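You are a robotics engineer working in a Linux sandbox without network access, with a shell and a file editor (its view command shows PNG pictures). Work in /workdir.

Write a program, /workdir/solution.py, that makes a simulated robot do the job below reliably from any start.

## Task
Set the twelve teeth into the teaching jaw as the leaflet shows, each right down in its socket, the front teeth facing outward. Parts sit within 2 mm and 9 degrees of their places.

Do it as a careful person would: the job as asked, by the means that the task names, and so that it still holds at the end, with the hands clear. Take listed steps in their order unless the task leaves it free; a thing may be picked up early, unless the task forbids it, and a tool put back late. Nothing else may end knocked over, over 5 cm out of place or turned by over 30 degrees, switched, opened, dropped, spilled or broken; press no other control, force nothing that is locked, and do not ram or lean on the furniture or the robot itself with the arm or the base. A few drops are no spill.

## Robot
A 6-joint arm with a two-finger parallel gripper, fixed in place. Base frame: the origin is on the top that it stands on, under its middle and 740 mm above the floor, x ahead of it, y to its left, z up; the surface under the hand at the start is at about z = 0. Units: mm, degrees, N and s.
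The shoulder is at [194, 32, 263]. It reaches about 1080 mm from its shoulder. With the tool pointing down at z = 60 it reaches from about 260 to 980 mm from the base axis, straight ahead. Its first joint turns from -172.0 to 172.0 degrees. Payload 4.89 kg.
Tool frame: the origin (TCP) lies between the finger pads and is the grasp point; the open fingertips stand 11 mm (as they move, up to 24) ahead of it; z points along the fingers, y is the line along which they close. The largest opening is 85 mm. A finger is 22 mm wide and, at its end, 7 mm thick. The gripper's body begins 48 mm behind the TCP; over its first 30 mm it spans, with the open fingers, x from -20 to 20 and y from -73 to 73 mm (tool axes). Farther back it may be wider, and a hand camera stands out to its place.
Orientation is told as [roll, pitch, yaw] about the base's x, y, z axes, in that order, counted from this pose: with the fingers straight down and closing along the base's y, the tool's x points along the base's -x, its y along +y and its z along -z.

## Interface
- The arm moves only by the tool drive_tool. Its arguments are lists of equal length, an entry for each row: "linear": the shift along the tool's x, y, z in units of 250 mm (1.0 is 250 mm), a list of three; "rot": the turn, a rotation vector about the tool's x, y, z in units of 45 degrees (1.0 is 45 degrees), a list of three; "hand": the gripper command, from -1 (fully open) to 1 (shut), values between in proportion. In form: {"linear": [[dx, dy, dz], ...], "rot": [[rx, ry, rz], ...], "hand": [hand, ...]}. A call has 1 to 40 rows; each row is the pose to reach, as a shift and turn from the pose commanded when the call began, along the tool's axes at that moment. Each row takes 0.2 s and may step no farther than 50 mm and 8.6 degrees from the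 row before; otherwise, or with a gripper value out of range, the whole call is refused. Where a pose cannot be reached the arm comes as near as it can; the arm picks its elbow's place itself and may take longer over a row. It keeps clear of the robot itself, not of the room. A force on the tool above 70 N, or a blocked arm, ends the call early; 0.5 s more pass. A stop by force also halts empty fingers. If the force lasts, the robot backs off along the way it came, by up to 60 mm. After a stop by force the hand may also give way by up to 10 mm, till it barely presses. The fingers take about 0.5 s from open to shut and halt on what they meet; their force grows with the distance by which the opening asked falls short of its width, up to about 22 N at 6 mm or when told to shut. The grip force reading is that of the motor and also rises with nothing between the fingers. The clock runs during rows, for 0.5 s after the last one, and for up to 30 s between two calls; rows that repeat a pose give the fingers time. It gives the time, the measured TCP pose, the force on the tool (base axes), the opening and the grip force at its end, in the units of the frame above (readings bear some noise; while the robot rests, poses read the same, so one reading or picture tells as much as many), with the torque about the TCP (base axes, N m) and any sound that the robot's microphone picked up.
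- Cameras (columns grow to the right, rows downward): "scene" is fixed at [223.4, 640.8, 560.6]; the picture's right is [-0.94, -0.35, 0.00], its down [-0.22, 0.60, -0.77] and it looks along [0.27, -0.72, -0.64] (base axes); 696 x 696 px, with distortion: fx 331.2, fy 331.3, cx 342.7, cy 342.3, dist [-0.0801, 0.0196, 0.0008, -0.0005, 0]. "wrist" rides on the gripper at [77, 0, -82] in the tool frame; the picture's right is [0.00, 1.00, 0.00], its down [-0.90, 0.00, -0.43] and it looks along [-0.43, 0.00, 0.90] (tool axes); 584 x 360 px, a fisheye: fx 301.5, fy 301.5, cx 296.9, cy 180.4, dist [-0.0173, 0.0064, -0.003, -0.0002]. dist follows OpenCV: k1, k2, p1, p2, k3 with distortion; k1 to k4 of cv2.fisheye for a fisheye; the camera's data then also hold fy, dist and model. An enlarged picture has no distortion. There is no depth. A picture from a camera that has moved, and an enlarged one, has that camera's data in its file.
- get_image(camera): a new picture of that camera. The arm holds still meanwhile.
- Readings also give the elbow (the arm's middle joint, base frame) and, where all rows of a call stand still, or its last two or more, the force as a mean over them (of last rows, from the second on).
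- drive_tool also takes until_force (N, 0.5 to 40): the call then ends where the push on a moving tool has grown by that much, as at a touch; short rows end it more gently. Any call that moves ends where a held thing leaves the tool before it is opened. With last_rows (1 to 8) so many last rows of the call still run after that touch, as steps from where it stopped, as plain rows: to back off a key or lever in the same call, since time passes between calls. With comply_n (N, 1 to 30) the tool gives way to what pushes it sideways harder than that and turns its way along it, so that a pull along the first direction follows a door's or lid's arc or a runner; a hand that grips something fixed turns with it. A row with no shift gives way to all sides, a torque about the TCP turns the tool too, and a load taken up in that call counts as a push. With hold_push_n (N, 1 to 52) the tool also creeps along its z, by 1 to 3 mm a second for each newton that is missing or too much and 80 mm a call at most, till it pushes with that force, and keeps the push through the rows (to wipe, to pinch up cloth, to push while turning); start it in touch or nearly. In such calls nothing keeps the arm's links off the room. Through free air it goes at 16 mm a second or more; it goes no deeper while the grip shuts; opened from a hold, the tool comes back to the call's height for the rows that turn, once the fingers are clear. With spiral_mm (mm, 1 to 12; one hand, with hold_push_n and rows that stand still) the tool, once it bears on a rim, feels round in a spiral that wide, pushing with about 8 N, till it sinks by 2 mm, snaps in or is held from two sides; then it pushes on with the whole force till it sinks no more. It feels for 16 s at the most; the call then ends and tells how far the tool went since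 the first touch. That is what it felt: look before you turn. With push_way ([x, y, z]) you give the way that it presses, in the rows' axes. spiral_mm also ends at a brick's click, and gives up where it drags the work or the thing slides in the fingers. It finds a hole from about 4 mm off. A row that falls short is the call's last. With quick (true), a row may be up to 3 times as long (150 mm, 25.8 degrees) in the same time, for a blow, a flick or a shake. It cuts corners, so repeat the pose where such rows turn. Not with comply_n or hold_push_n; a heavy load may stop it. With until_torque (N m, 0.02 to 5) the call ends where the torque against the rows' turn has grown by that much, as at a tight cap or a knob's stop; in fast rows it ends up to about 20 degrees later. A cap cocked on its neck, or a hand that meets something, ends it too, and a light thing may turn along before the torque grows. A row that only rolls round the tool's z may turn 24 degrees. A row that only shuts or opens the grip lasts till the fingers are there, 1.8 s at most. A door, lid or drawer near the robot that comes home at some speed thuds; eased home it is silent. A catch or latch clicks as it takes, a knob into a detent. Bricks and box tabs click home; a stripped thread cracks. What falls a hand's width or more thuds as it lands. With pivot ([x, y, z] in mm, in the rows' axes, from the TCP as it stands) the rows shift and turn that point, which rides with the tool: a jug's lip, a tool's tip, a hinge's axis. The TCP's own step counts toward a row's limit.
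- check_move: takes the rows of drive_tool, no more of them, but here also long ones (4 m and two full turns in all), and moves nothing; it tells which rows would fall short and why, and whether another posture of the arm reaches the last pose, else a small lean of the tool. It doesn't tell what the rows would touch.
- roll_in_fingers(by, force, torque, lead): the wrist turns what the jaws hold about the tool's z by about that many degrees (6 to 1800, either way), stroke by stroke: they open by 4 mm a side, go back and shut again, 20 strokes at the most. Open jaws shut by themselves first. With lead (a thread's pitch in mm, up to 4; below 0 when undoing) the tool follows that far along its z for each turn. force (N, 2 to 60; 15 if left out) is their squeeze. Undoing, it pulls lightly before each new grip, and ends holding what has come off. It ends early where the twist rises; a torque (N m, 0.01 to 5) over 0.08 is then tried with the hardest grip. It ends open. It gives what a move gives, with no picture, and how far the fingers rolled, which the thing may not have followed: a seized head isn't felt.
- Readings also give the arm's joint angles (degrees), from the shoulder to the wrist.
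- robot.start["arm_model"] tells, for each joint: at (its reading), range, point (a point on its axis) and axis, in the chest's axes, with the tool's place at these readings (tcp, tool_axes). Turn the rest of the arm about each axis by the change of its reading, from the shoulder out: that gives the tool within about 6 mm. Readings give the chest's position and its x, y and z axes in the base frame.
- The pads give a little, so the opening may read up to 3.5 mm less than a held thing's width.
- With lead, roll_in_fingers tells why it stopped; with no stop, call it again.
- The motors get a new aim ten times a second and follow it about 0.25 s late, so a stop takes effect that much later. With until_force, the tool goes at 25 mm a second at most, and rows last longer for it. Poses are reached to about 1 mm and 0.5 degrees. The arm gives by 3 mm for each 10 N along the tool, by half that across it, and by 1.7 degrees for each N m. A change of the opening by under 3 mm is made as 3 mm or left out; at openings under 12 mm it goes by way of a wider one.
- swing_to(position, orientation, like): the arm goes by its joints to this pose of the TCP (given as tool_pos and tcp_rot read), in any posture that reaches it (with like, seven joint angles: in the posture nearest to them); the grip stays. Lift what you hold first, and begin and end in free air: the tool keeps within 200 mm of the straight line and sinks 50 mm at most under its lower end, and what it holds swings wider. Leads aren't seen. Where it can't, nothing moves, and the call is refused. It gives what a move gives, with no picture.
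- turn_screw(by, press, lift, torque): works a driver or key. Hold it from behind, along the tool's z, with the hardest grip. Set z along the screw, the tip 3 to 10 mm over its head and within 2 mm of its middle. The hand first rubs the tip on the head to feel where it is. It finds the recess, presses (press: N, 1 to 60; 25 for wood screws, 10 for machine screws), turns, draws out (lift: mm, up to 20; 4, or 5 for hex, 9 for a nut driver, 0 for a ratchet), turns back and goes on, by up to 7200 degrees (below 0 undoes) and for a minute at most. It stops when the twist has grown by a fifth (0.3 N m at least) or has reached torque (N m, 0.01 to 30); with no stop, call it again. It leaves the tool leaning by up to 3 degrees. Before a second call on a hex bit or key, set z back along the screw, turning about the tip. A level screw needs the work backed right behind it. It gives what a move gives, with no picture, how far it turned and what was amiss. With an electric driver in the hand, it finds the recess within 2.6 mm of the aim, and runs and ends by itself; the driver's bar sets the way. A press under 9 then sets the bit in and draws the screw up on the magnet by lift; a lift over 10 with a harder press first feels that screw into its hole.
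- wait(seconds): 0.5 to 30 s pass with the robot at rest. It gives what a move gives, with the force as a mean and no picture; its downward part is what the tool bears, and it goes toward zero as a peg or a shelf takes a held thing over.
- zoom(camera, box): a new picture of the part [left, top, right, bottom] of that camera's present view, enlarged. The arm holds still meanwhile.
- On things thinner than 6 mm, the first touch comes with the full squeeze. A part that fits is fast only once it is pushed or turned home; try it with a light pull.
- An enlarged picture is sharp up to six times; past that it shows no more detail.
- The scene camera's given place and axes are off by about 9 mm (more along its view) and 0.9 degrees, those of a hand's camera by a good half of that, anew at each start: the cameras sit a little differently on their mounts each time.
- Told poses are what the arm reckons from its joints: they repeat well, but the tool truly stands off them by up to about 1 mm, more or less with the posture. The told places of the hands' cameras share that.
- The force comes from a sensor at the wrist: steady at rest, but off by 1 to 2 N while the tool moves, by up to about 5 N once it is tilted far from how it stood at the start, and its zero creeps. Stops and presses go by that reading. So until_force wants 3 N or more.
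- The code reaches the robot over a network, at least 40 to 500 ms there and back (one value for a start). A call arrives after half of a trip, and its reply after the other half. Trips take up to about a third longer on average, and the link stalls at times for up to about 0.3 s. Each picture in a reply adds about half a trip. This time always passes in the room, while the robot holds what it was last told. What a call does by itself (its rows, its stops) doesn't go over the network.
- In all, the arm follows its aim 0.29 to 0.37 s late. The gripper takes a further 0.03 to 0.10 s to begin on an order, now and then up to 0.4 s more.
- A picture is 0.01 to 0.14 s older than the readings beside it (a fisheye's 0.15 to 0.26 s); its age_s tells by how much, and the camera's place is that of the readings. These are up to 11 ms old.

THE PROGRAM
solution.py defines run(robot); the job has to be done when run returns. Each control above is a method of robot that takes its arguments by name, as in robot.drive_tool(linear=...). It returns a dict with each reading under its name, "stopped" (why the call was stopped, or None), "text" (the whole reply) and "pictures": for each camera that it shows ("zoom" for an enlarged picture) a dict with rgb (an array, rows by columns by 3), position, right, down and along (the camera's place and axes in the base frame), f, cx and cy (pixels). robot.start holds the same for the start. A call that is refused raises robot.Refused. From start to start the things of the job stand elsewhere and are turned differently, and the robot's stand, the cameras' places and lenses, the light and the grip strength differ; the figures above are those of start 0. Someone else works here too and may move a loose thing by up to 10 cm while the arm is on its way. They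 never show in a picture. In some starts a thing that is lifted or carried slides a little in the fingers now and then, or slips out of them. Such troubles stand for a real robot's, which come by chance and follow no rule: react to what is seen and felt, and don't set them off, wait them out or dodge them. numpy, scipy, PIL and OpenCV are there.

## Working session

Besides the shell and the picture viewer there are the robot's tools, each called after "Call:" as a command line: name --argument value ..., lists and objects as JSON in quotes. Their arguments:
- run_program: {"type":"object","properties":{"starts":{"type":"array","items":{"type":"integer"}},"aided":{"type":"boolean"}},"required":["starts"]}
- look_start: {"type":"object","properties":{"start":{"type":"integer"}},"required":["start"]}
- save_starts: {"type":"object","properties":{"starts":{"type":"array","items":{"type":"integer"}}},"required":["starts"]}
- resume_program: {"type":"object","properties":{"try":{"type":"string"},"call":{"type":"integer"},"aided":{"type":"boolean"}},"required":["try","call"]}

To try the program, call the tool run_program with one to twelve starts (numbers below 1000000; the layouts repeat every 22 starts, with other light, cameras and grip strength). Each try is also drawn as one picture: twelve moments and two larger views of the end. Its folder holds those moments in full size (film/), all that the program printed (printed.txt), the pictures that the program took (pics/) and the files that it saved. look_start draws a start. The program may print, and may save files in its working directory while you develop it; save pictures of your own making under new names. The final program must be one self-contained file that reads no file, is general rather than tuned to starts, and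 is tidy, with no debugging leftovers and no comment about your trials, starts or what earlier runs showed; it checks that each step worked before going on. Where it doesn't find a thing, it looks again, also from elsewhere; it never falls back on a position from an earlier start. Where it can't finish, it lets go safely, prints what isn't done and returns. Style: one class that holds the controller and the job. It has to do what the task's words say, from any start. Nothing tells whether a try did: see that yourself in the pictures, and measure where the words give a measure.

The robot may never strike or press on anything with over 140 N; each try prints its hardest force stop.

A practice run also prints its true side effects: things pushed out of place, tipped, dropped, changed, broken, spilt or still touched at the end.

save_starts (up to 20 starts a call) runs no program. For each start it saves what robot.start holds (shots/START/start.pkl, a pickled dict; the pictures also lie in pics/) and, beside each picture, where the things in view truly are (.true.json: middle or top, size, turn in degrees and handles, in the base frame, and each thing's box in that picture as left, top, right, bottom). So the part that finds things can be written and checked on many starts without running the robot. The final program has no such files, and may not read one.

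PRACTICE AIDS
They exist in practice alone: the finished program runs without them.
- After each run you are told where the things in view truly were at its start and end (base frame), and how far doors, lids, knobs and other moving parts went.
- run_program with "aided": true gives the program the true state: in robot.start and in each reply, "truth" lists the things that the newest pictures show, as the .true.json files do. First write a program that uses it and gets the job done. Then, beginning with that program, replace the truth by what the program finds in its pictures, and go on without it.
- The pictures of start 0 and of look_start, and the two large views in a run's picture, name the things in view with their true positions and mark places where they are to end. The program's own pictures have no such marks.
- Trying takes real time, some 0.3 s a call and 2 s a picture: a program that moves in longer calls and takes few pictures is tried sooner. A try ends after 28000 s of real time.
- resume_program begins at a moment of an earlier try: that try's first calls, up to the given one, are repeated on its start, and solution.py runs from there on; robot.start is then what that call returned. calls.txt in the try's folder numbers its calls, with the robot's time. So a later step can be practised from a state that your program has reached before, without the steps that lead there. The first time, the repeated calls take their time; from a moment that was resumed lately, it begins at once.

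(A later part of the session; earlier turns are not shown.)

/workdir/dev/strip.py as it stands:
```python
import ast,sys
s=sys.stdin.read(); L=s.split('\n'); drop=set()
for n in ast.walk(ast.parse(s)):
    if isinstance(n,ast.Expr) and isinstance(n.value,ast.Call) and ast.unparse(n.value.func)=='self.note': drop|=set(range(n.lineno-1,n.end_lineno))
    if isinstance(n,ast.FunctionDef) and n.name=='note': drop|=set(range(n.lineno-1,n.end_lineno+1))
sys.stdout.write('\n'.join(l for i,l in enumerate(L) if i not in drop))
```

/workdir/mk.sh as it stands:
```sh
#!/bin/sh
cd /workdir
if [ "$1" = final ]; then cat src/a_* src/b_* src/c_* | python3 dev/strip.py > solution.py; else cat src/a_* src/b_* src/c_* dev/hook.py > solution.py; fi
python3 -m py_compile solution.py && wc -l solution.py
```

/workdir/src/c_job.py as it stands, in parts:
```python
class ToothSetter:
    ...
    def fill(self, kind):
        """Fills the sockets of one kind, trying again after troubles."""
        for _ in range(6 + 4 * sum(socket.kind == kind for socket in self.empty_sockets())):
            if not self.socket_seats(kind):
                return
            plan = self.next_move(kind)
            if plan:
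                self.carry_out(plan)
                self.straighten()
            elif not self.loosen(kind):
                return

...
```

Call:
resume_program --try "034_start212" --call 265 --aided true

```text
start 212: the program ran to its end; ended at 1049 s after 115 calls; force stops 0; side effects: none; picture: runs/036_start212/film.png
truly, at the start (base frame, mm): teaching jaw middle [470.0, -355.0, 43.0], turned -166.0 degrees; model incisor middle [844.0, -293.0, 24.0], turned -84.0 degrees; model incisor middle [810.0, -431.0, 24.0], turned 56.0 degrees; model incisor middle [778.0, -241.0, 24.0], turned -115.0 degrees; model incisor middle [696.0, -255.0, 36.0], turned 111.0 degrees; model canine middle [250.0, -151.0, 27.0], turned -23.0 degrees; model canine middle [115.0, -357.0, 27.0], turned -5.0 degrees; model premolar middle [302.0, -328.0, 34.0], turned 171.0 degrees; model premolar middle [596.0, -205.0, 22.0], turned -56.0 degrees; model premolar middle [402.0, -186.0, 22.0], turned -103.0 degrees; model premolar middle [177.0, -377.0, 34.0], turned 71.0 degrees; model molar middle [741.0, -557.0, 22.0], turned -172.0 degrees; model molar middle [119.0, -281.0, 22.0], turned 121.0 degrees; tooth board middle [473.0, -319.0, 14.0], turned 171.0 degrees; leaflet middle [397.0, -607.0, 133.0], turned 172.0 degrees
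truly, at the end (base frame, mm): teaching jaw middle [470.0, -355.0, 43.0], turned -166.0 degrees; model incisor middle [844.0, -293.0, 24.0], turned -84.0 degrees; model incisor middle [810.0, -431.0, 24.0], turned 56.0 degrees; model incisor middle [778.0, -241.0, 24.0], turned -115.0 degrees; model incisor middle [696.0, -255.0, 36.0], turned 111.0 degrees; model canine middle [250.0, -151.0, 27.0], turned -23.0 degrees; model canine middle [115.0, -357.0, 27.0], turned -5.0 degrees; model premolar middle [302.0, -328.0, 34.0], turned 171.0 degrees; model premolar middle [596.0, -205.0, 22.0], turned -56.0 degrees; model premolar middle [402.0, -186.0, 22.0], turned -103.0 degrees; model premolar middle [177.0, -377.0, 34.0], turned 71.0 degrees; model molar middle [413.0, -403.0, 52.0], turned 88.0 degrees; model molar middle [544.0, -370.0, 52.0], turned -59.0 degrees; leaflet middle [397.0, -607.0, 133.0], turned 172.0 degrees; tooth board middle [473.0, -319.0, 14.0], turned 171.0 degrees
Not done, not right in their sockets: premolar, premolar, premolar, premolar, canine, canine, incisor, incisor
cpu 40 seated 2
```

```bash
cd /workdir && grep "plan\|nudge\|PRINT\|found" runs/036_start212/notes.txt | cut -c1-150; python3 dev/sum.py 036
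```

```text
1 plan molar 73.11 16 32.30 45.30 62.88
20 plan molar 11.83 socket 30.40 43.40 0.56
37 nudge (-33.94 -236.48 21.52) (-23.52 -295.57 21.52) 68.00
59 found molar 0.72 0.21 3
59 plan molar 155.15 0 32.30 40.30 48.10
77 plan molar 73.87 16 32.30 45.30 51.94
97 plan molar 11.82 socket 30.40 43.40 0.52
115 PRINT Not done, not right in their sockets: premolar, premolar, premolar, premolar, canine, canine, incisor, incisor, incisor, incisor.
== 036_start212 calls 116 found 1 plans mH73 m12 mT155 mH74 m12
   37 nudge (-33.94 -236.48 21.52) (-23.52 -295.57 21.52) 68.00
   77 check 0.69 (0.64 0.71) (-1.06 0.79 1.98) (-0.92 -0.20 -1.52)
   115 PRINT Not done, not right in their sockets: premolar, premolar, premolar, premolar, canine, canine, incisor, incisor, incisor, incisor.
   own: 2 seated, worst 0.4 mm 0.9 deg; truth worst 59.3 mm tilt 1 yaw 66 jaw z 49.9
```

```bash
cd /workdir && sed -i 's/for _ in range(6 + 4 \* sum(socket/for _ in range(14 + 4 * sum(socket/' src/c_job.py && ./mk.sh
```

```text
1891 solution.py
```

Call:
run_program --starts '[310,311,312,313,314,315,320,321,322,324,325,326]' --aided true

```text
start 310: the program ran to its end; ended at 1127 s after 436 calls; force stops 0; side effects: none; picture: runs/037_start310/film.png
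truly, at the start (base frame, mm): teaching jaw middle [577.0, -263.0, 43.0], turned 165.0 degrees; model incisor middle [834.0, -385.0, 6.0], turned 44.0 degrees; model incisor middle [647.0, -102.0, 36.0], turned -1.0 degrees; model incisor middle [937.0, -137.0, 24.0], turned 113.0 degrees; model incisor middle [737.0, -83.0, 36.0], turned -3.0 degrees; model canine middle [242.0, -315.0, 27.0], turned 93.0 degrees; model canine middle [659.0, -63.0, 27.0], turned 90.0 degrees; model premolar middle [275.0, -370.0, 22.0], turned -166.0 degrees; model premolar middle [850.0, -97.0, 34.0], turned 130.0 degrees; model premolar middle [213.0, -265.0, 22.0], turned 53.0 degrees; model premolar middle [378.0, -307.0, 34.0], turned 32.0 degrees; model molar middle [801.0, -50.0, 22.0], turned 159.0 degrees; model molar middle [334.0, -110.0, 22.0], turned 90.0 degrees; tooth board middle [570.0, -208.0, 14.0], turned -173.0 degrees; leaflet middle [606.0, -499.0, 133.0], turned -173.0 degrees
truly, at the end (base frame, mm): teaching jaw middle [577.0, -263.0, 43.0], turned 165.0 degrees; model incisor middle [617.0, -217.0, 54.0], turned 122.0 degrees; model incisor middle [585.0, -199.0, 54.0], turned 178.0 degrees; model incisor middle [603.0, -204.0, 54.0], turned 153.0 degrees; model incisor middle [566.0, -204.0, 54.0], turned -152.0 degrees; model canine middle [549.0, -216.0, 57.0], turned -136.0 degrees; model canine middle [625.0, -236.0, 57.0], turned 107.0 degrees; model premolar middle [519.0, -252.0, 52.0], turned -124.0 degrees; model premolar middle [633.0, -282.0, 52.0], turned -85.0 degrees; model premolar middle [630.0, -259.0, 52.0], turned 99.0 degrees; model premolar middle [534.0, -233.0, 52.0], turned -129.0 degrees; model molar middle [503.0, -277.0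, 52.0], turned -121.0 degrees; model molar middle [634.0, -312.0, 52.0], turned -89.0 degrees; tooth board middle [570.0, -208.0, 14.0], turned -173.0 degrees; leaflet middle [605.0, -500.0, 133.0], turned -173.0 degrees
cpu 128 seated 12

start 311: the program ran to its end; ended at 213 s after 81 calls; force stops 0; side effects: none; picture: runs/037_start311/film.png
truly, at the start (base frame, mm): teaching jaw middle [204.0, -466.0, 43.0], turned -72.0 degrees; model incisor middle [168.0, -269.0, 36.0], turned -84.0 degrees; model incisor middle [401.0, -366.0, 24.0], turned 34.0 degrees; model incisor middle [352.0, -233.0, 36.0], turned 172.0 degrees; model incisor middle [337.0, -279.0, 36.0], turned 0.0 degrees; model canine middle [407.0, -705.0, 9.0], turned -72.0 degrees; model canine middle [322.0, -834.0, 27.0], turned -44.0 degrees; model premolar middle [371.0, -419.0, 34.0], turned -177.0 degrees; model premolar middle [172.0, -231.0, 34.0], turned -80.0 degrees; model premolar middle [404.0, -539.0, 22.0], turned -133.0 degrees; model premolar middle [138.0, -665.0, 8.0], turned -106.0 degrees; model molar middle [169.0, -88.0, 13.0], turned 34.0 degrees; model molar middle [395.0, -767.0, 22.0], turned 0.0 degrees; tooth board middle [263.0, -459.0, 14.0], turned -89.0 degrees
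truly, at the end (base frame, mm): teaching jaw middle [204.0, -466.0, 43.0], turned -72.0 degrees; model incisor middle [168.0, -269.0, 36.0], turned -84.0 degrees; model incisor middle [401.0, -366.0, 24.0], turned 34.0 degrees; model incisor middle [352.0, -233.0, 36.0], turned 172.0 degrees; model incisor middle [337.0, -279.0, 36.0], turned 0.0 degrees; model canine middle [407.0, -705.0, 9.0], turned -72.0 degrees; model canine middle [322.0, -834.0, 27.0], turned -44.0 degrees; model premolar middle [371.0, -419.0, 34.0], turned -177.0 degrees; model premolar middle [172.0, -231.0, 34.0], turned -80.0 degrees; model premolar middle [404.0, -539.0, 22.0], turned -133.0 degrees; model premolar middle [138.0, -665.0, 8.0], turned -106.0 degrees; model molar middle [169.0, -88.0, 13.0], turned 34.0 degrees; model molar middle [395.0, -767.0, 22.0], turned 0.0 degrees; tooth board middle [263.0, -459.0, 14.0], turned -89.0 degrees; leaflet middle [544.0, -543.0, 133.0], turned -91.0 degrees
Trouble: the board with the jaw was not found.
Not done, not right in their sockets: molar, molar, premolar, premolar, premolar, premolar, canine, canine, in
cpu 7 seated 0

start 312: the program ran to its end; ended at 83 s after 35 calls; force stops 0; side effects: none; picture: runs/037_start312/film.png
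truly, at the start (base frame, mm): teaching jaw middle [576.0, -146.0, 43.0], turned -166.0 degrees; model incisor middle [451.0, 32.0, 24.0], turned -118.0 degrees; model incisor middle [471.0, -10.0, 36.0], turned 82.0 degrees; model incisor middle [852.0, 54.0, 24.0], turned 4.0 degrees; model incisor middle [666.0, 95.0, 6.0], turned -22.0 degrees; model canine middle [209.0, -237.0, 27.0], turned 27.0 degrees; model canine middle [536.0, 36.0, 39.0], turned 67.0 degrees; model premolar middle [641.0, 12.0, 34.0], turned 59.0 degrees; model premolar middle [907.0, -81.0, 22.0], turned -122.0 degrees; model premolar middle [558.0, -23.0, 34.0], turned 178.0 degrees; model premolar middle [188.0, -201.0, 22.0], turned 88.0 degrees; model molar middle [812.0, -108.0, 34.0], turned 84.0 degrees; model molar middle [265.0, -306.0, 13.0], turned 23.0 degrees; tooth board middle [537.0, -77.0, 14.0], turned -166.0 degrees; leaflet middle [565.0, -366.0, 133.0], turned -166.0 degrees
truly, at the end (base frame, mm): teaching jaw middle [576.0, -146.0, 43.0], turned -166.0 degrees; model incisor middle [451.0, 32.0, 24.0], turned -118.0 degrees; model incisor middle [471.0, -10.0, 36.0], turned 82.0 degrees; model incisor middle [852.0, 54.0, 24.0], turned 4.0 degrees; model incisor middle [666.0, 95.0, 6.0], turned -22.0 degrees; model canine middle [209.0, -237.0, 27.0], turned 27.0 degrees; model canine middle [536.0, 36.0, 39.0], turned 67.0 degrees; model premolar middle [641.0, 12.0, 34.0], turned 59.0 degrees; model premolar middle [907.0, -81.0, 22.0], turned -122.0 degrees; model premolar middle [558.0, -23.0, 34.0], turned 178.0 degrees; model premolar middle [188.0, -201.0, 22.0], turned 88.0 degrees; model molar middle [812.0, -108.0, 34.0], turned 84.0 degrees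; model molar middle [265.0, -306.0, 13.0], turned 23.0 degrees; tooth board middle [537.0, -77.0, 14.0], turned -166.0 degrees
Trouble: the board with the jaw was not found.
Not done, not right in their sockets: molar, molar, premolar, premolar, premolar, premolar, canine, canine, in
cpu 4 seated 0

start 313: the program ran to its end; ended at 1194 s after 444 calls; force stops 0; side effects: none; picture: runs/037_start313/film.png
truly, at the start (base frame, mm): teaching jaw middle [348.0, -449.0, 43.0], turned -80.0 degrees; model incisor middle [180.0, -315.0, 6.0], turned 157.0 degrees; model incisor middle [308.0, -57.0, 9.0], turned -51.0 degrees; model incisor middle [419.0, -300.0, 36.0], turned 78.0 degrees; model incisor middle [392.0, -93.0, 24.0], turned -108.0 degrees; model canine middle [491.0, -721.0, 39.0], turned 20.0 degrees; model canine middle [242.0, -565.0, 27.0], turned -58.0 degrees; model premolar middle [487.0, -790.0, 22.0], turned 23.0 degrees; model premolar middle [340.0, -120.0, 34.0], turned -140.0 degrees; model premolar middle [521.0, -654.0, 22.0], turned -45.0 degrees; model premolar middle [485.0, -478.0, 22.0], turned -48.0 degrees; model molar middle [449.0, -222.0, 22.0], turned -10.0 degrees; model molar middle [466.0, -625.0, 34.0], turned -53.0 degrees; tooth board middle [351.0, -448.0, 14.0], turned -80.0 degrees
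truly, at the end (base frame, mm): teaching jaw middle [348.0, -449.0, 43.0], turned -80.0 degrees; model incisor middle [299.0, -484.0, 54.0], turned -38.0 degrees; model incisor middle [290.0, -432.0, 54.0], turned -123.0 degrees; model incisor middle [284.0, -450.0, 54.0], turned -92.0 degrees; model incisor middle [287.0, -469.0, 54.0], turned -65.0 degrees; model canine middle [317.0, -494.0, 57.0], turned -22.0 degrees; model canine middle [304.0, -416.0, 57.0], turned -138.0 degrees; model premolar middle [342.0, -390.0, 52.0], turned 29.0 degrees; model premolar middle [323.0, -402.0, 52.0], turned 33.0 degrees; model premolar middle [340.0, -501.0, 52.0], turned -14.0 degrees; model premolar middle [363.0, -506.0, 52.0], turned -10.0 degrees; model molar middle [392.0, -510.0, 52.0], turned -6.0 degrees; model molar middle [369.0, -377.0, 52.0], turned 26.0 degrees; leaflet middle [632.0, -363.0, 133.0], turned -80.0 degrees; tooth board middle [351.0, -448.0, 14.0], turned -80.0 degrees
cpu 120 seated 12

start 314: the program ran to its end; ended at 1302 s after 515 calls; force stops 0; side effects: none; picture: runs/037_start314/film.png
truly, at the start (base frame, mm): teaching jaw middle [146.0, -569.0, 43.0], turned 2.0 degrees; model incisor middle [140.0, -361.0, 36.0], turned -156.0 degrees; model incisor middle [365.0, -543.0, 24.0], turned 7.0 degrees; model incisor middle [412.0, -255.0, 6.0], turned 121.0 degrees; model incisor middle [120.0, -323.0, 36.0], turned 162.0 degrees; model canine middle [378.0, -833.0, 39.0], turned -41.0 degrees; model canine middle [358.0, -495.0, 18.0], turned -178.0 degrees; model premolar middle [388.0, -354.0, 22.0], turned -13.0 degrees; model premolar middle [244.0, -222.0, 8.0], turned 28.0 degrees;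 model premolar middle [159.0, -712.0, 34.0], turned 71.0 degrees; model premolar middle [347.0, -745.0, 34.0], turned 71.0 degrees; model molar middle [374.0, -228.0, 14.0], turned -178.0 degrees; model molar middle [462.0, -653.0, 14.0], turned 66.0 degrees; leaflet middle [536.0, -412.0, 133.0], turned -83.0 degrees; tooth board middle [247.0, -568.0, 14.0], turned -85.0 degrees
truly, at the end (base frame, mm): teaching jaw middle [146.0, -569.0, 43.0], turned 2.0 degrees; model incisor middle [174.0, -623.0, 54.0], turned 45.0 degrees; model incisor middle [158.0, -634.0, 54.0], turned 15.0 degrees; model incisor middle [121.0, -625.0, 54.0], turned -41.0 degrees; model incisor middle [138.0, -634.0, 54.0], turned -13.0 degrees; model canine middle [187.0, -607.0, 57.0], turned 60.0 degrees; model canine middle [107.0, -609.0, 57.0], turned -57.0 degrees; model premolar middle [204.0, -563.0, 52.0], turned -108.0 degrees; model premolar middle [97.0, -588.0, 52.0], turned 116.0 degrees; model premolar middle [196.0, -585.0, 52.0], turned 69.0 degrees; model premolar middle [87.0, -567.0, 52.0], turned -69.0 degrees; model molar middle [78.0, -539.0, 52.0], turned -72.0 degrees; model molar middle [212.0, -535.0, 52.0], turned 76.0 degrees; tooth board middle [247.0, -568.0, 14.0], turned -85.0 degrees
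cpu 87 seated 12

start 315: the program ran to its end; ended at 1272 s after 461 calls; force stops 0; side effects: none; picture: runs/037_start315/film.png
truly, at the start (base frame, mm): teaching jaw middle [522.0, -238.0, 43.0], turned -18.0 degrees; model incisor middle [599.0, -389.0, 36.0], turned 177.0 degrees; model incisor middle [690.0, -161.0, 24.0], turned -128.0 degrees; model incisor middle [829.0, -242.0, 36.0], turned -152.0 degrees; model incisor middle [708.0, -243.0, 36.0], turned -86.0 degrees; model canine middle [156.0, -351.0, 27.0], turned 124.0 degrees; model canine middle [216.0, -390.0, 39.0], turned 124.0 degrees; model premolar middle [421.0, -420.0, 34.0], turned 42.0 degrees; model premolar middle [627.0, -468.0, 10.0], turned 93.0 degrees; model premolar middle [313.0, -189.0, 22.0], turned -42.0 degrees; model premolar middle [470.0, -393.0, 34.0], turned 29.0 degrees; model molar middle [876.0, -342.0, 13.0], turned 92.0 degrees; model molar middle [359.0, -423.0, 34.0], turned -168.0 degrees; tooth board middle [519.0, -324.0, 14.0], turned 177.0 degrees
truly, at the end (base frame, mm): teaching jaw middle [522.0, -238.0, 43.0], turned -18.0 degrees; model incisor middle [492.0, -296.0, 54.0], turned -32.0 degrees; model incisor middle [479.0, -282.0, 54.0], turned -62.0 degrees; model incisor middle [511.0, -302.0, 54.0], turned -4.0 degrees; model incisor middle [530.0, -298.0, 54.0], turned 25.0 degrees; model canine middle [472.0, -262.0, 57.0], turned -76.0 degrees; model canine middle [547.0, -286.0, 57.0], turned 40.0 degrees; model premolar middle [564.0, -270.0, 52.0], turned 48.0 degrees; model premolar middle [469.0, -239.0, 52.0], turned -85.0 degrees; model premolar middle [467.0, -216.0, 52.0], turned 91.0 degrees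; model premolar middle [579.0, -252.0, 52.0], turned -128.0 degrees; model molar middle [468.0, -186.0, 52.0], turned -92.0 degrees; model molar middle [596.0, -229.0, 52.0], turned -124.0 degrees; tooth board middle [519.0, -324.0, 14.0], turned 177.0 degrees
cpu 113 seated 12

start 320: the program ran to its end; ended at 1365 s after 508 calls; force stops 0; side effects: none; picture: runs/037_start320/film.png
truly, at the start (base frame, mm): teaching jaw middle [275.0, 541.0, 43.0], turned 85.0 degrees; model incisor middle [335.0, 221.0, 36.0], turned -174.0 degrees; model incisor middle [127.0, 284.0, 24.0], turned 86.0 degrees; model incisor middle [351.0, 256.0, 36.0], turned -18.0 degrees; model incisor middle [167.0, 399.0, 36.0], turned 60.0 degrees; model canine middle [163.0, 739.0, 13.0], turned 63.0 degrees; model canine middle [104.0, 591.0, 27.0], turned -171.0 degrees; model premolar middle [176.0, 843.0, 23.0], turned -11.0 degrees; model premolar middle [94.0, 231.0, 10.0], turned -89.0 degrees; model premolar middle [378.0, 838.0, 35.0], turned -106.0 degrees; model premolar middle [108.0, 681.0, 23.0], turned -3.0 degrees; model molar middle [377.0, 295.0, 22.0], turned -177.0 degrees; model molar middle [369.0, 779.0, 34.0], turned 169.0 degrees; tooth board middle [272.0, 542.0, 14.0], turned 85.0 degrees
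truly, at the end (base frame, mm): teaching jaw middle [275.0, 541.0, 43.0], turned 85.0 degrees; model incisor middle [339.0, 545.0, 54.0], turned 100.0 degrees; model incisor middle [338.0, 526.0, 54.0], turned 71.0 degrees; model incisor middle [332.0, 563.0, 54.0], turned 129.0 degrees; model incisor middle [327.0, 509.0, 54.0], turned 42.0 degrees; model canine middle [309.0, 498.0, 57.0], turned 26.0 degrees; model canine middle [316.0, 577.0, 57.0], turned 143.0 degrees; model premolar middle [276.0, 600.0, 53.0], turned 155.0 degrees; model premolar middle [287.0, 490.0, 53.0], turned -161.0 degrees; model premolar middle [265.0, 483.0, 53.0], turned 14.0 degrees; model premolar middle [297.0, 589.0, 53.0], turned 151.0 degrees; model molar middle [236.0, 477.0, 52.0], turned -170.0 degrees; model molar middle [249.0, 612.0, 52.0], turned -22.0 degrees; tooth board middle [272.0, 542.0, 14.0], turned 85.0 degrees; leaflet middle [-39.0, 526.0, 133.0], turned 87.0 degrees
Trouble: the fingers did not close on the molar as planned.
cpu 127 seated 12

start 321: the program ran to its end; ended at 1736 s after 669 calls; force stops 0; side effects: none; picture: runs/037_start321/film.png
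truly, at the start (base frame, mm): teaching jaw middle [524.0, -269.0, 43.0], turned 177.0 degrees; model incisor middle [725.0, -416.0, 9.0], turned -39.0 degrees; model incisor middle [694.0, -366.0, 36.0], turned -21.0 degrees; model incisor middle [887.0, -242.0, 24.0], turned -67.0 degrees; model incisor middle [670.0, -149.0, 24.0], turned -72.0 degrees; model canine middle [167.0, -342.0, 27.0], turned -141.0 degrees; model canine middle [242.0, -361.0, 39.0], turned 89.0 degrees; model premolar middle [550.0, -394.0, 22.0], turned -104.0 degrees; model premolar middle [812.0, -197.0, 34.0], turned 142.0 degrees; model premolar middle [180.0, -241.0, 14.0], turned -175.0 degrees; model premolar middle [142.0, -296.0, 22.0], turned 101.0 degrees; model molar middle [883.0, -306.0, 22.0], turned 83.0 degrees; model molar middle [339.0, -388.0, 22.0], turned -163.0 degrees; tooth board middle [524.0, -272.0, 14.0], turned 177.0 degrees
truly, at the end (base frame, mm): teaching jaw middle [524.0, -269.0, 43.0], turned 177.0 degrees; model incisor middle [554.0, -216.0, 54.0], turned 133.0 degrees; model incisor middle [501.0, -213.0, 54.0], turned -140.0 degrees; model incisor middle [518.0, -204.0, 54.0], turned -170.0 degrees; model incisor middle [538.0, -206.0, 54.0], turned 164.0 degrees; model canine middle [566.0, -233.0, 57.0], turned 118.0 degrees; model canine middle [487.0, -228.0, 57.0], turned -124.0 degrees; model premolar middle [465.0, -270.0, 52.0], turned -113.0 degrees; model premolar middle [583.0, -277.0, 52.0], turned 106.0 degrees; model premolar middle [575.0, -254.0, 52.0], turned 111.0 degrees; model premolar middle [475.0, -248.0, 52.0], turned 63.0 degrees; model molar middle [455.0, -297.0, 52.0], turned 70.0 degrees; model molar middle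 [589.0, -305.0, 52.0], turned 103.0 degrees; tooth board middle [524.0, -272.0, 14.0], turned 177.0 degrees; leaflet middle [519.0, -540.0, 133.0], turned 174.0 degrees
cpu 152 seated 12

start 322: the program ran to its end; ended at 1284 s after 461 calls; force stops 0; side effects: none; picture: runs/037_start322/film.png
truly, at the start (base frame, mm): teaching jaw middle [470.0, -355.0, 43.0], turned -166.0 degrees; model incisor middle [844.0, -293.0, 24.0], turned -84.0 degrees; model incisor middle [810.0, -431.0, 24.0], turned 56.0 degrees; model incisor middle [778.0, -241.0, 24.0], turned -115.0 degrees; model incisor middle [696.0, -255.0, 36.0], turned 111.0 degrees; model canine middle [250.0, -151.0, 27.0], turned -23.0 degrees; model canine middle [115.0, -357.0, 27.0], turned -5.0 degrees; model premolar middle [302.0, -328.0, 34.0], turned 171.0 degrees; model premolar middle [596.0, -205.0, 22.0], turned -56.0 degrees; model premolar middle [402.0, -186.0, 22.0], turned -103.0 degrees; model premolar middle [177.0, -377.0, 34.0], turned 71.0 degrees; model molar middle [741.0, -557.0, 22.0], turned -172.0 degrees; model molar middle [119.0, -281.0, 22.0], turned 121.0 degrees; tooth board middle [473.0, -319.0, 14.0], turned 171.0 degrees; leaflet middle [397.0, -607.0, 133.0], turned 172.0 degrees
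truly, at the end (base frame, mm): teaching jaw middle [470.0, -355.0, 43.0], turned -166.0 degrees; model incisor middle [464.0, -290.0, 54.0], turned -179.0 degrees; model incisor middle [430.0, -308.0, 54.0], turned -122.0 degrees; model incisor middle [445.0, -295.0, 54.0], turned -152.0 degrees; model incisor middle [482.0, -295.0, 54.0], turned 151.0 degrees; model canine middle [500.0, -308.0, 57.0], turned 138.0 degrees; model canine middle [422.0, -328.0, 57.0], turned -107.0 degrees; model premolar middle [515.0, -325.0, 52.0], turned 128.0 degrees; model premolar middle [417.0, -350.0, 52.0], turned 81.0 degrees; model premolar middle [529.0, -344.0, 52.0], turned -56.0 degrees; model premolar middle [414.0, -373.0, 52.0], turned 85.0 degrees; model molar middle [544.0, -369.0, 52.0], turned -60.0 degrees; model molar middle [413.0, -403.0, 52.0], turned 88.0 degrees; tooth board middle [473.0, -319.0, 14.0], turned 171.0 degrees; leaflet middle [397.0, -607.0, 133.0], turned 172.0 degrees
cpu 61 seated 12

start 324: the program ran to its end; ended at 1538 s after 539 calls; force stops 0; side effects: none; picture: runs/037_start324/film.png
truly, at the start (base frame, mm): teaching jaw middle [526.0, -104.0, 43.0], turned 178.0 degrees; model incisor middle [906.0, -219.0, 24.0], turned -15.0 degrees; model incisor middle [788.0, -248.0, 36.0], turned 84.0 degrees; model incisor middle [688.0, -23.0, 6.0], turned -112.0 degrees; model incisor middle [789.0, -45.0, 24.0], turned -112.0 degrees; model canine middle [506.0, -347.0, 27.0], turned 59.0 degrees; model canine middle [561.0, -264.0, 39.0], turned -132.0 degrees; model premolar middle [606.0, -295.0, 22.0], turned 16.0 degrees; model premolar middle [673.0, -245.0, 34.0], turned 99.0 degrees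; model premolar middle [331.0, -319.0, 22.0], turned 62.0 degrees; model premolar middle [169.0, -336.0, 22.0], turned 73.0 degrees; model molar middle [856.0, -72.0, 34.0], turned -129.0 degrees; model molar middle [251.0, -303.0, 34.0], turned -100.0 degrees; leaflet middle [556.0, -492.0, 133.0], turned -176.0 degrees
truly, at the end (base frame, mm): teaching jaw middle [526.0, -104.0, 43.0], turned 178.0 degrees; model incisor middle [538.0, -40.0, 54.0], turned 166.0 degrees; model incisor middle [554.0, -51.0, 54.0], turned 135.0 degrees; model incisor middle [501.0, -49.0, 54.0], turned -139.0 degrees; model incisor middle [518.0, -39.0, 54.0], turned -167.0 degrees; model canine middle [567.0, -67.0, 57.0], turned 120.0 degrees; model canine middle [487.0, -65.0, 57.0], turned -124.0 degrees; model premolar middle [576.0, -88.0, 52.0], turned 112.0 degrees; model premolar middle [476.0, -84.0, 52.0], turned -116.0 degrees; model premolar middle [584.0, -110.0, 52.0], turned 107.0 degrees; model premolar middle [467.0, -106.0, 52.0], turned -112.0 degrees; model molar middle [592.0, -139.0, 52.0], turned -76.0 degrees; model molar middle [457.0, -134.0, 52.0], turned 72.0 degrees; tooth board middle [534.0, -178.0, 14.0], turned -176.0 degrees
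Trouble: the arm stopped on its way: stopped in row 11: the held thing left the tool; the commanded pose is no
Trouble: a incisor is not where it was let go.
cpu 209 seated 12

start 325: the program ran to its end; ended at 1353 s after 513 calls; force stops 0; side effects: none; picture: runs/037_start325/film.png
truly, at the start (base frame, mm): teaching jaw middle [461.0, -459.0, 43.0], turned 118.0 degrees; model incisor middle [602.0, -689.0, 8.0], turned -57.0 degrees; model incisor middle [359.0, -720.0, 36.0], turned 97.0 degrees; model incisor middle [341.0, -622.0, 36.0], turned 50.0 degrees; model incisor middle [436.0, -801.0, 24.0], turned 101.0 degrees; model canine middle [208.0, -124.0, 27.0], turned -20.0 degrees; model canine middle [275.0, -367.0, 39.0], turned -73.0 degrees; model premolar middle [265.0, -201.0, 35.0], turned 54.0 degrees; model premolar middle [505.0, -804.0, 8.0], turned -106.0 degrees; model premolar middle [258.0, -388.0, 10.0], turned 45.0 degrees; model premolar middle [252.0, -252.0, 35.0], turned 106.0 degrees; model molar middle [545.0, -635.0, 34.0], turned 2.0 degrees; model molar middle [450.0, -181.0, 34.0], turned 89.0 degrees; leaflet middle [139.0, -471.0, 133.0], turned 104.0 degrees; tooth board middle [407.0, -462.0, 14.0], turned 104.0 degrees
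truly, at the end (base frame, mm): teaching jaw middle [461.0, -459.0, 43.0], turned 118.0 degrees; model incisor middle [522.0, -437.0, 54.0], turned 105.0 degrees; model incisor middle [513.0, -420.0, 54.0], turned 132.0 degrees; model incisor middle [522.0, -457.0, 54.0], turned 76.0 degrees; model incisor middle [497.0, -410.0, 54.0], turned 161.0 degrees; model canine middle [514.0, -476.0, 57.0], turned 60.0 degrees; model canine middle [476.0, -406.0, 57.0], turned 178.0 degrees; model premolar middle [485.0, -513.0, 53.0], turned 48.0 degrees; model premolar middle [453.0, -407.0, 53.0], turned -175.0 degrees; model premolar middle [501.0, -495.0, 53.0], turned 52.0 degrees; model premolar middle [430.0, -410.0, 53.0], turned -171.0 degrees; model molar middle [464.0, -534.0, 52.0], turned -136.0 degrees; model molar middle [401.0, -415.0, 52.0], turned -168.0 degrees; tooth board middle [407.0, -462.0, 14.0], turned 104.0 degrees; leaflet middle [139.0, -471.0, 133.0], turned 104.0 degrees
cpu 96 seated 12

start 326: the program ran to its end; ended at 1240 s after 484 calls; force stops 0; side effects: none; picture: runs/037_start326/film.png
truly, at the start (base frame, mm): teaching jaw middle [143.0, 580.0, 43.0], turned 143.0 degrees; model incisor middle [-50.0, 502.0, 24.0], turned -11.0 degrees; model incisor middle [107.0, 269.0, 24.0], turned 2.0 degrees; model incisor middle [60.0, 450.0, 36.0], turned 93.0 degrees; model incisor middle [10.0, 193.0, 24.0], turned -85.0 degrees; model canine middle [113.0, 755.0, 9.0], turned 5.0 degrees; model canine middle [322.0, 574.0, 27.0], turned -62.0 degrees; model premolar middle [369.0, 720.0, 34.0], turned -60.0 degrees; model premolar middle [-150.0, 374.0, 8.0], turned -37.0 degrees; model premolar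 middle [284.0, 837.0, 34.0], turned -143.0 degrees; model premolar middle [95.0, 348.0, 34.0], turned -15.0 degrees; model molar middle [-49.0, 418.0, 34.0], turned 10.0 degrees; model molar middle [192.0, 862.0, 14.0], turned -32.0 degrees; tooth board middle [136.0, 538.0, 14.0], turned 54.0 degrees
truly, at the end (base frame, mm): teaching jaw middle [143.0, 580.0, 43.0], turned 143.0 degrees; model incisor middle [190.0, 625.0, 54.0], turned 131.0 degrees; model incisor middle [174.0, 637.0, 54.0], turned 159.0 degrees; model incisor middle [155.0, 640.0, 54.0], turned -174.0 degrees; model incisor middle [197.0, 608.0, 54.0], turned 101.0 degrees; model canine middle [198.0, 587.0, 57.0], turned 82.0 degrees; model canine middle [134.0, 634.0, 57.0], turned -158.0 degrees; model premolar middle [188.0, 542.0, 52.0], turned -108.0 degrees; model premolar middle [194.0, 564.0, 52.0], turned -102.0 degrees; model premolar middle [114.0, 625.0, 52.0], turned 29.0 degrees; model premolar middle [93.0, 612.0, 52.0], turned -146.0 degrees; model molar middle [70.0, 595.0, 52.0], turned 37.0 degrees; model molar middle [178.0, 514.0, 52.0], turned -111.0 degrees; tooth board middle [136.0, 538.0, 14.0], turned 54.0 degrees; leaflet middle [-137.0, 664.0, 133.0], turned 52.0 degrees
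cpu 110 seated 12
```

```bash
cd /workdir && python3 dev/sum.py 037 | cut -c1-190
```

```text
== 037_start310 calls 437 found 12 plans m12 m22 p10 p10 p10 p17 c18 c16 iT155 i20 i21 i23 iT144 i24
   331 check 0.92 (0.90 0.93) (0.46 1.40 0.04) (-1.23 -1.74 -6.10)
   own: 12 seated, worst 0.6 mm 1.7 deg; truth worst 1.2 mm tilt 0 yaw 1 jaw z 50.0
== 037_start311 calls 82 found 0 plans 
   80 PRINT Trouble: the board with the jaw was not found.
   81 PRINT Not done, not right in their sockets: molar, molar, premolar, premolar, premolar, premolar, canine, canine, incisor, incisor, incisor,
   own: 0 seated, worst 0.0 mm 0.0 deg; truth worst 75.1 mm tilt 0 yaw 89 jaw z 50.0
== 037_start312 calls 36 found 0 plans 
   35 PRINT Trouble: the board with the jaw was not found.
   35 PRINT Not done, not right in their sockets: molar, molar, premolar, premolar, premolar, premolar, canine, canine, incisor, incisor, incisor,
== 037_start313 calls 445 found 12 plans m12 m12 p10 p10 p10 p15 c16 c16 i20 iT94 i21 i24 iT183 ih180 i25
   174 jaw 0.89 78.00 (-0.18 -1.00 0.00) -0.02
   336 check 0.87 (0.84 0.90) (-1.62 -0.75 0.42) (-0.33 -0.06 0.01)
   own: 12 seated, worst 0.7 mm 2.7 deg; truth worst 1.9 mm tilt 0 yaw 3 jaw z 50.1
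== 037_start314 calls 516 found 13 plans mT74 m59 m45 p10 p10 p10 pT136 p54 c16 ch64 c16 i20 i37 i22 iT176 ih99 i23
   62 found molar 0.68 0.10 3
   168 check 0.72 (0.76 0.69) (-0.42 -0.64 -1.12) (0.48 1.36 -1.21)
   269 nudge (247.00 -224.52 28.48) (257.42 -165.43 28.48) 15.00
   own: 12 seated, worst 0.7 mm 2.4 deg; truth worst 1.4 mm tilt 0 yaw 2 jaw z 50.1
== 037_start315 calls 462 found 12 plans mT115 m12 mH73 m12 p10 p11 pT146 p10 pH76 p10 c16 c16 i20 i20 i23 i23
   220 sink (1.09 0.70 7.79) stopped in row 14: the force o (0.30 -0.30 0.40)
   283 check 0.88 (0.91 0.85) (-1.21 -0.31 -0.76) (-2.39 -1.27 -3.12)
   own: 12 seated, worst 0.6 mm 1.4 deg; truth worst 0.9 mm tilt 0 yaw 1 jaw z 50.0
== 037_start320 calls 509 found 13 plans m12 m12 m59 p10 p10 pT148 p10 pH74 p10 c16 cT235 cH82 c16 i20 i36 i21 i24
   165 grip 0.00 30.40 (0.37 0.21) (0.30 0.30 0.30)
   167 PRINT Trouble: the fingers did not close on the molar as planned.
   386 check 0.81 (0.84 0.78) (-0.30 0.27 1.34) (-0.96 0.04 -2.60)
   own: 12 seated, worst 0.5 mm 2.4 deg; truth worst 1.2 mm tilt 0 yaw 2 jaw z 50.5
== 037_start321 calls 670 found 20 plans m12 m12 p10 p10 p16 pT107 p53 c16 c16 i20 i20 i22 iT227 iT169 iT170 iT123 i23
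   410 nudge (598.42 -92.16 26.16) (629.42 -92.16 26.16) 30.00
   430 nudge (620.12 -97.15 25.82) (651.12 -97.15 25.82) 30.00
   452 nudge (642.12 -101.53 26.11) (673.12 -101.53 26.11) 30.00
   497 nudge (555.98 -75.73 26.12) (586.98 -75.73 26.12) 30.00
   518 nudge (581.95 -76.85 26.03) (612.95 -76.85 26.03) 30.00
   540 nudge (608.05 -77.06 26.09) (639.05 -77.06 26.09) 30.00
   562 nudge (633.83 -77.52 26.08) (664.83 -77.52 26.08) 30.00
   601 nudge (561.21 -79.94 28.29) (584.95 -60.01 28.29) 30.00
   own: 12 seated, worst 1.0 mm 3.7 deg; truth worst 1.3 mm tilt 0 yaw 1 jaw z 50.0
== 037_start322 calls 462 found 12 plans m23 mT172 mH75 m12 p10 p10 p10 p10 c16 c48 i20 i21 i24 i24
   196 sink (-0.31 -0.09 7.06) stopped in row 14: the force o (-0.60 0.40 0.90)
   232 held 0.53 0.53 104.00 (0.02 0.01 -0.26) (-0.19 0.02 0.06)
   232 hole 0.48 156.00 (-0.67 -0.23 -0.00)
   own: 12 seated, worst 0.7 mm 3.1 deg; truth worst 1.9 mm tilt 3 yaw 2 jaw z 50.0
== 037_start324 calls 540 found 14 plans m12 m12 p10 p10 p10 p10 p10 c16 c16 i20 i20 i38 ih111 i23 iT186 iT144 iT103 i24
   197 held 0.92 0.92 79.00 (1.37 -0.39 2.95) (2.94 0.41 -2.18)
   353 PRINT Trouble: the arm stopped on its way: stopped in row 11: the held thing left the tool; the commanded pose is now the measured one.
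   452 check 0.06 (0.03 0.09) (1.71 0.52 1.48) (-0.76 0.36 0.77)
   452 PRINT Trouble: a incisor is not where it was let go.
   489 check 0.85 (0.81 0.89) (0.14 1.88 -0.38) (-1.83 -1.29 -4.69)
   own: 12 seated, worst 0.9 mm 1.7 deg; truth worst 1.0 mm tilt 1 yaw 2 jaw z 50.4
== 037_start325 calls 514 found 12 plans m12 m12 p29 p11 pT105 p63 cH51 pT153 pH79 p10 ch56 c16 c16 i73 i36 i22 ih51 i23
   424 sink (0.55 -0.06 6.83) stopped in row 15: the force o (0.40 -0.80 0.40)
   own: 12 seated, worst 0.6 mm 3.5 deg; truth worst 1.5 mm tilt 0 yaw 1 jaw z 49.6
== 037_start326 calls 485 found 12 plans mT73 m12 m12 pT92 p10 p10 p10 p63 cT112 c16 ch75 c16 i33 ih63 i21 i23 i25
   own: 12 seated, worst 0.7 mm 2.7 deg; truth worst 1.4 mm tilt 0 yaw 3 jaw z 49.9
```

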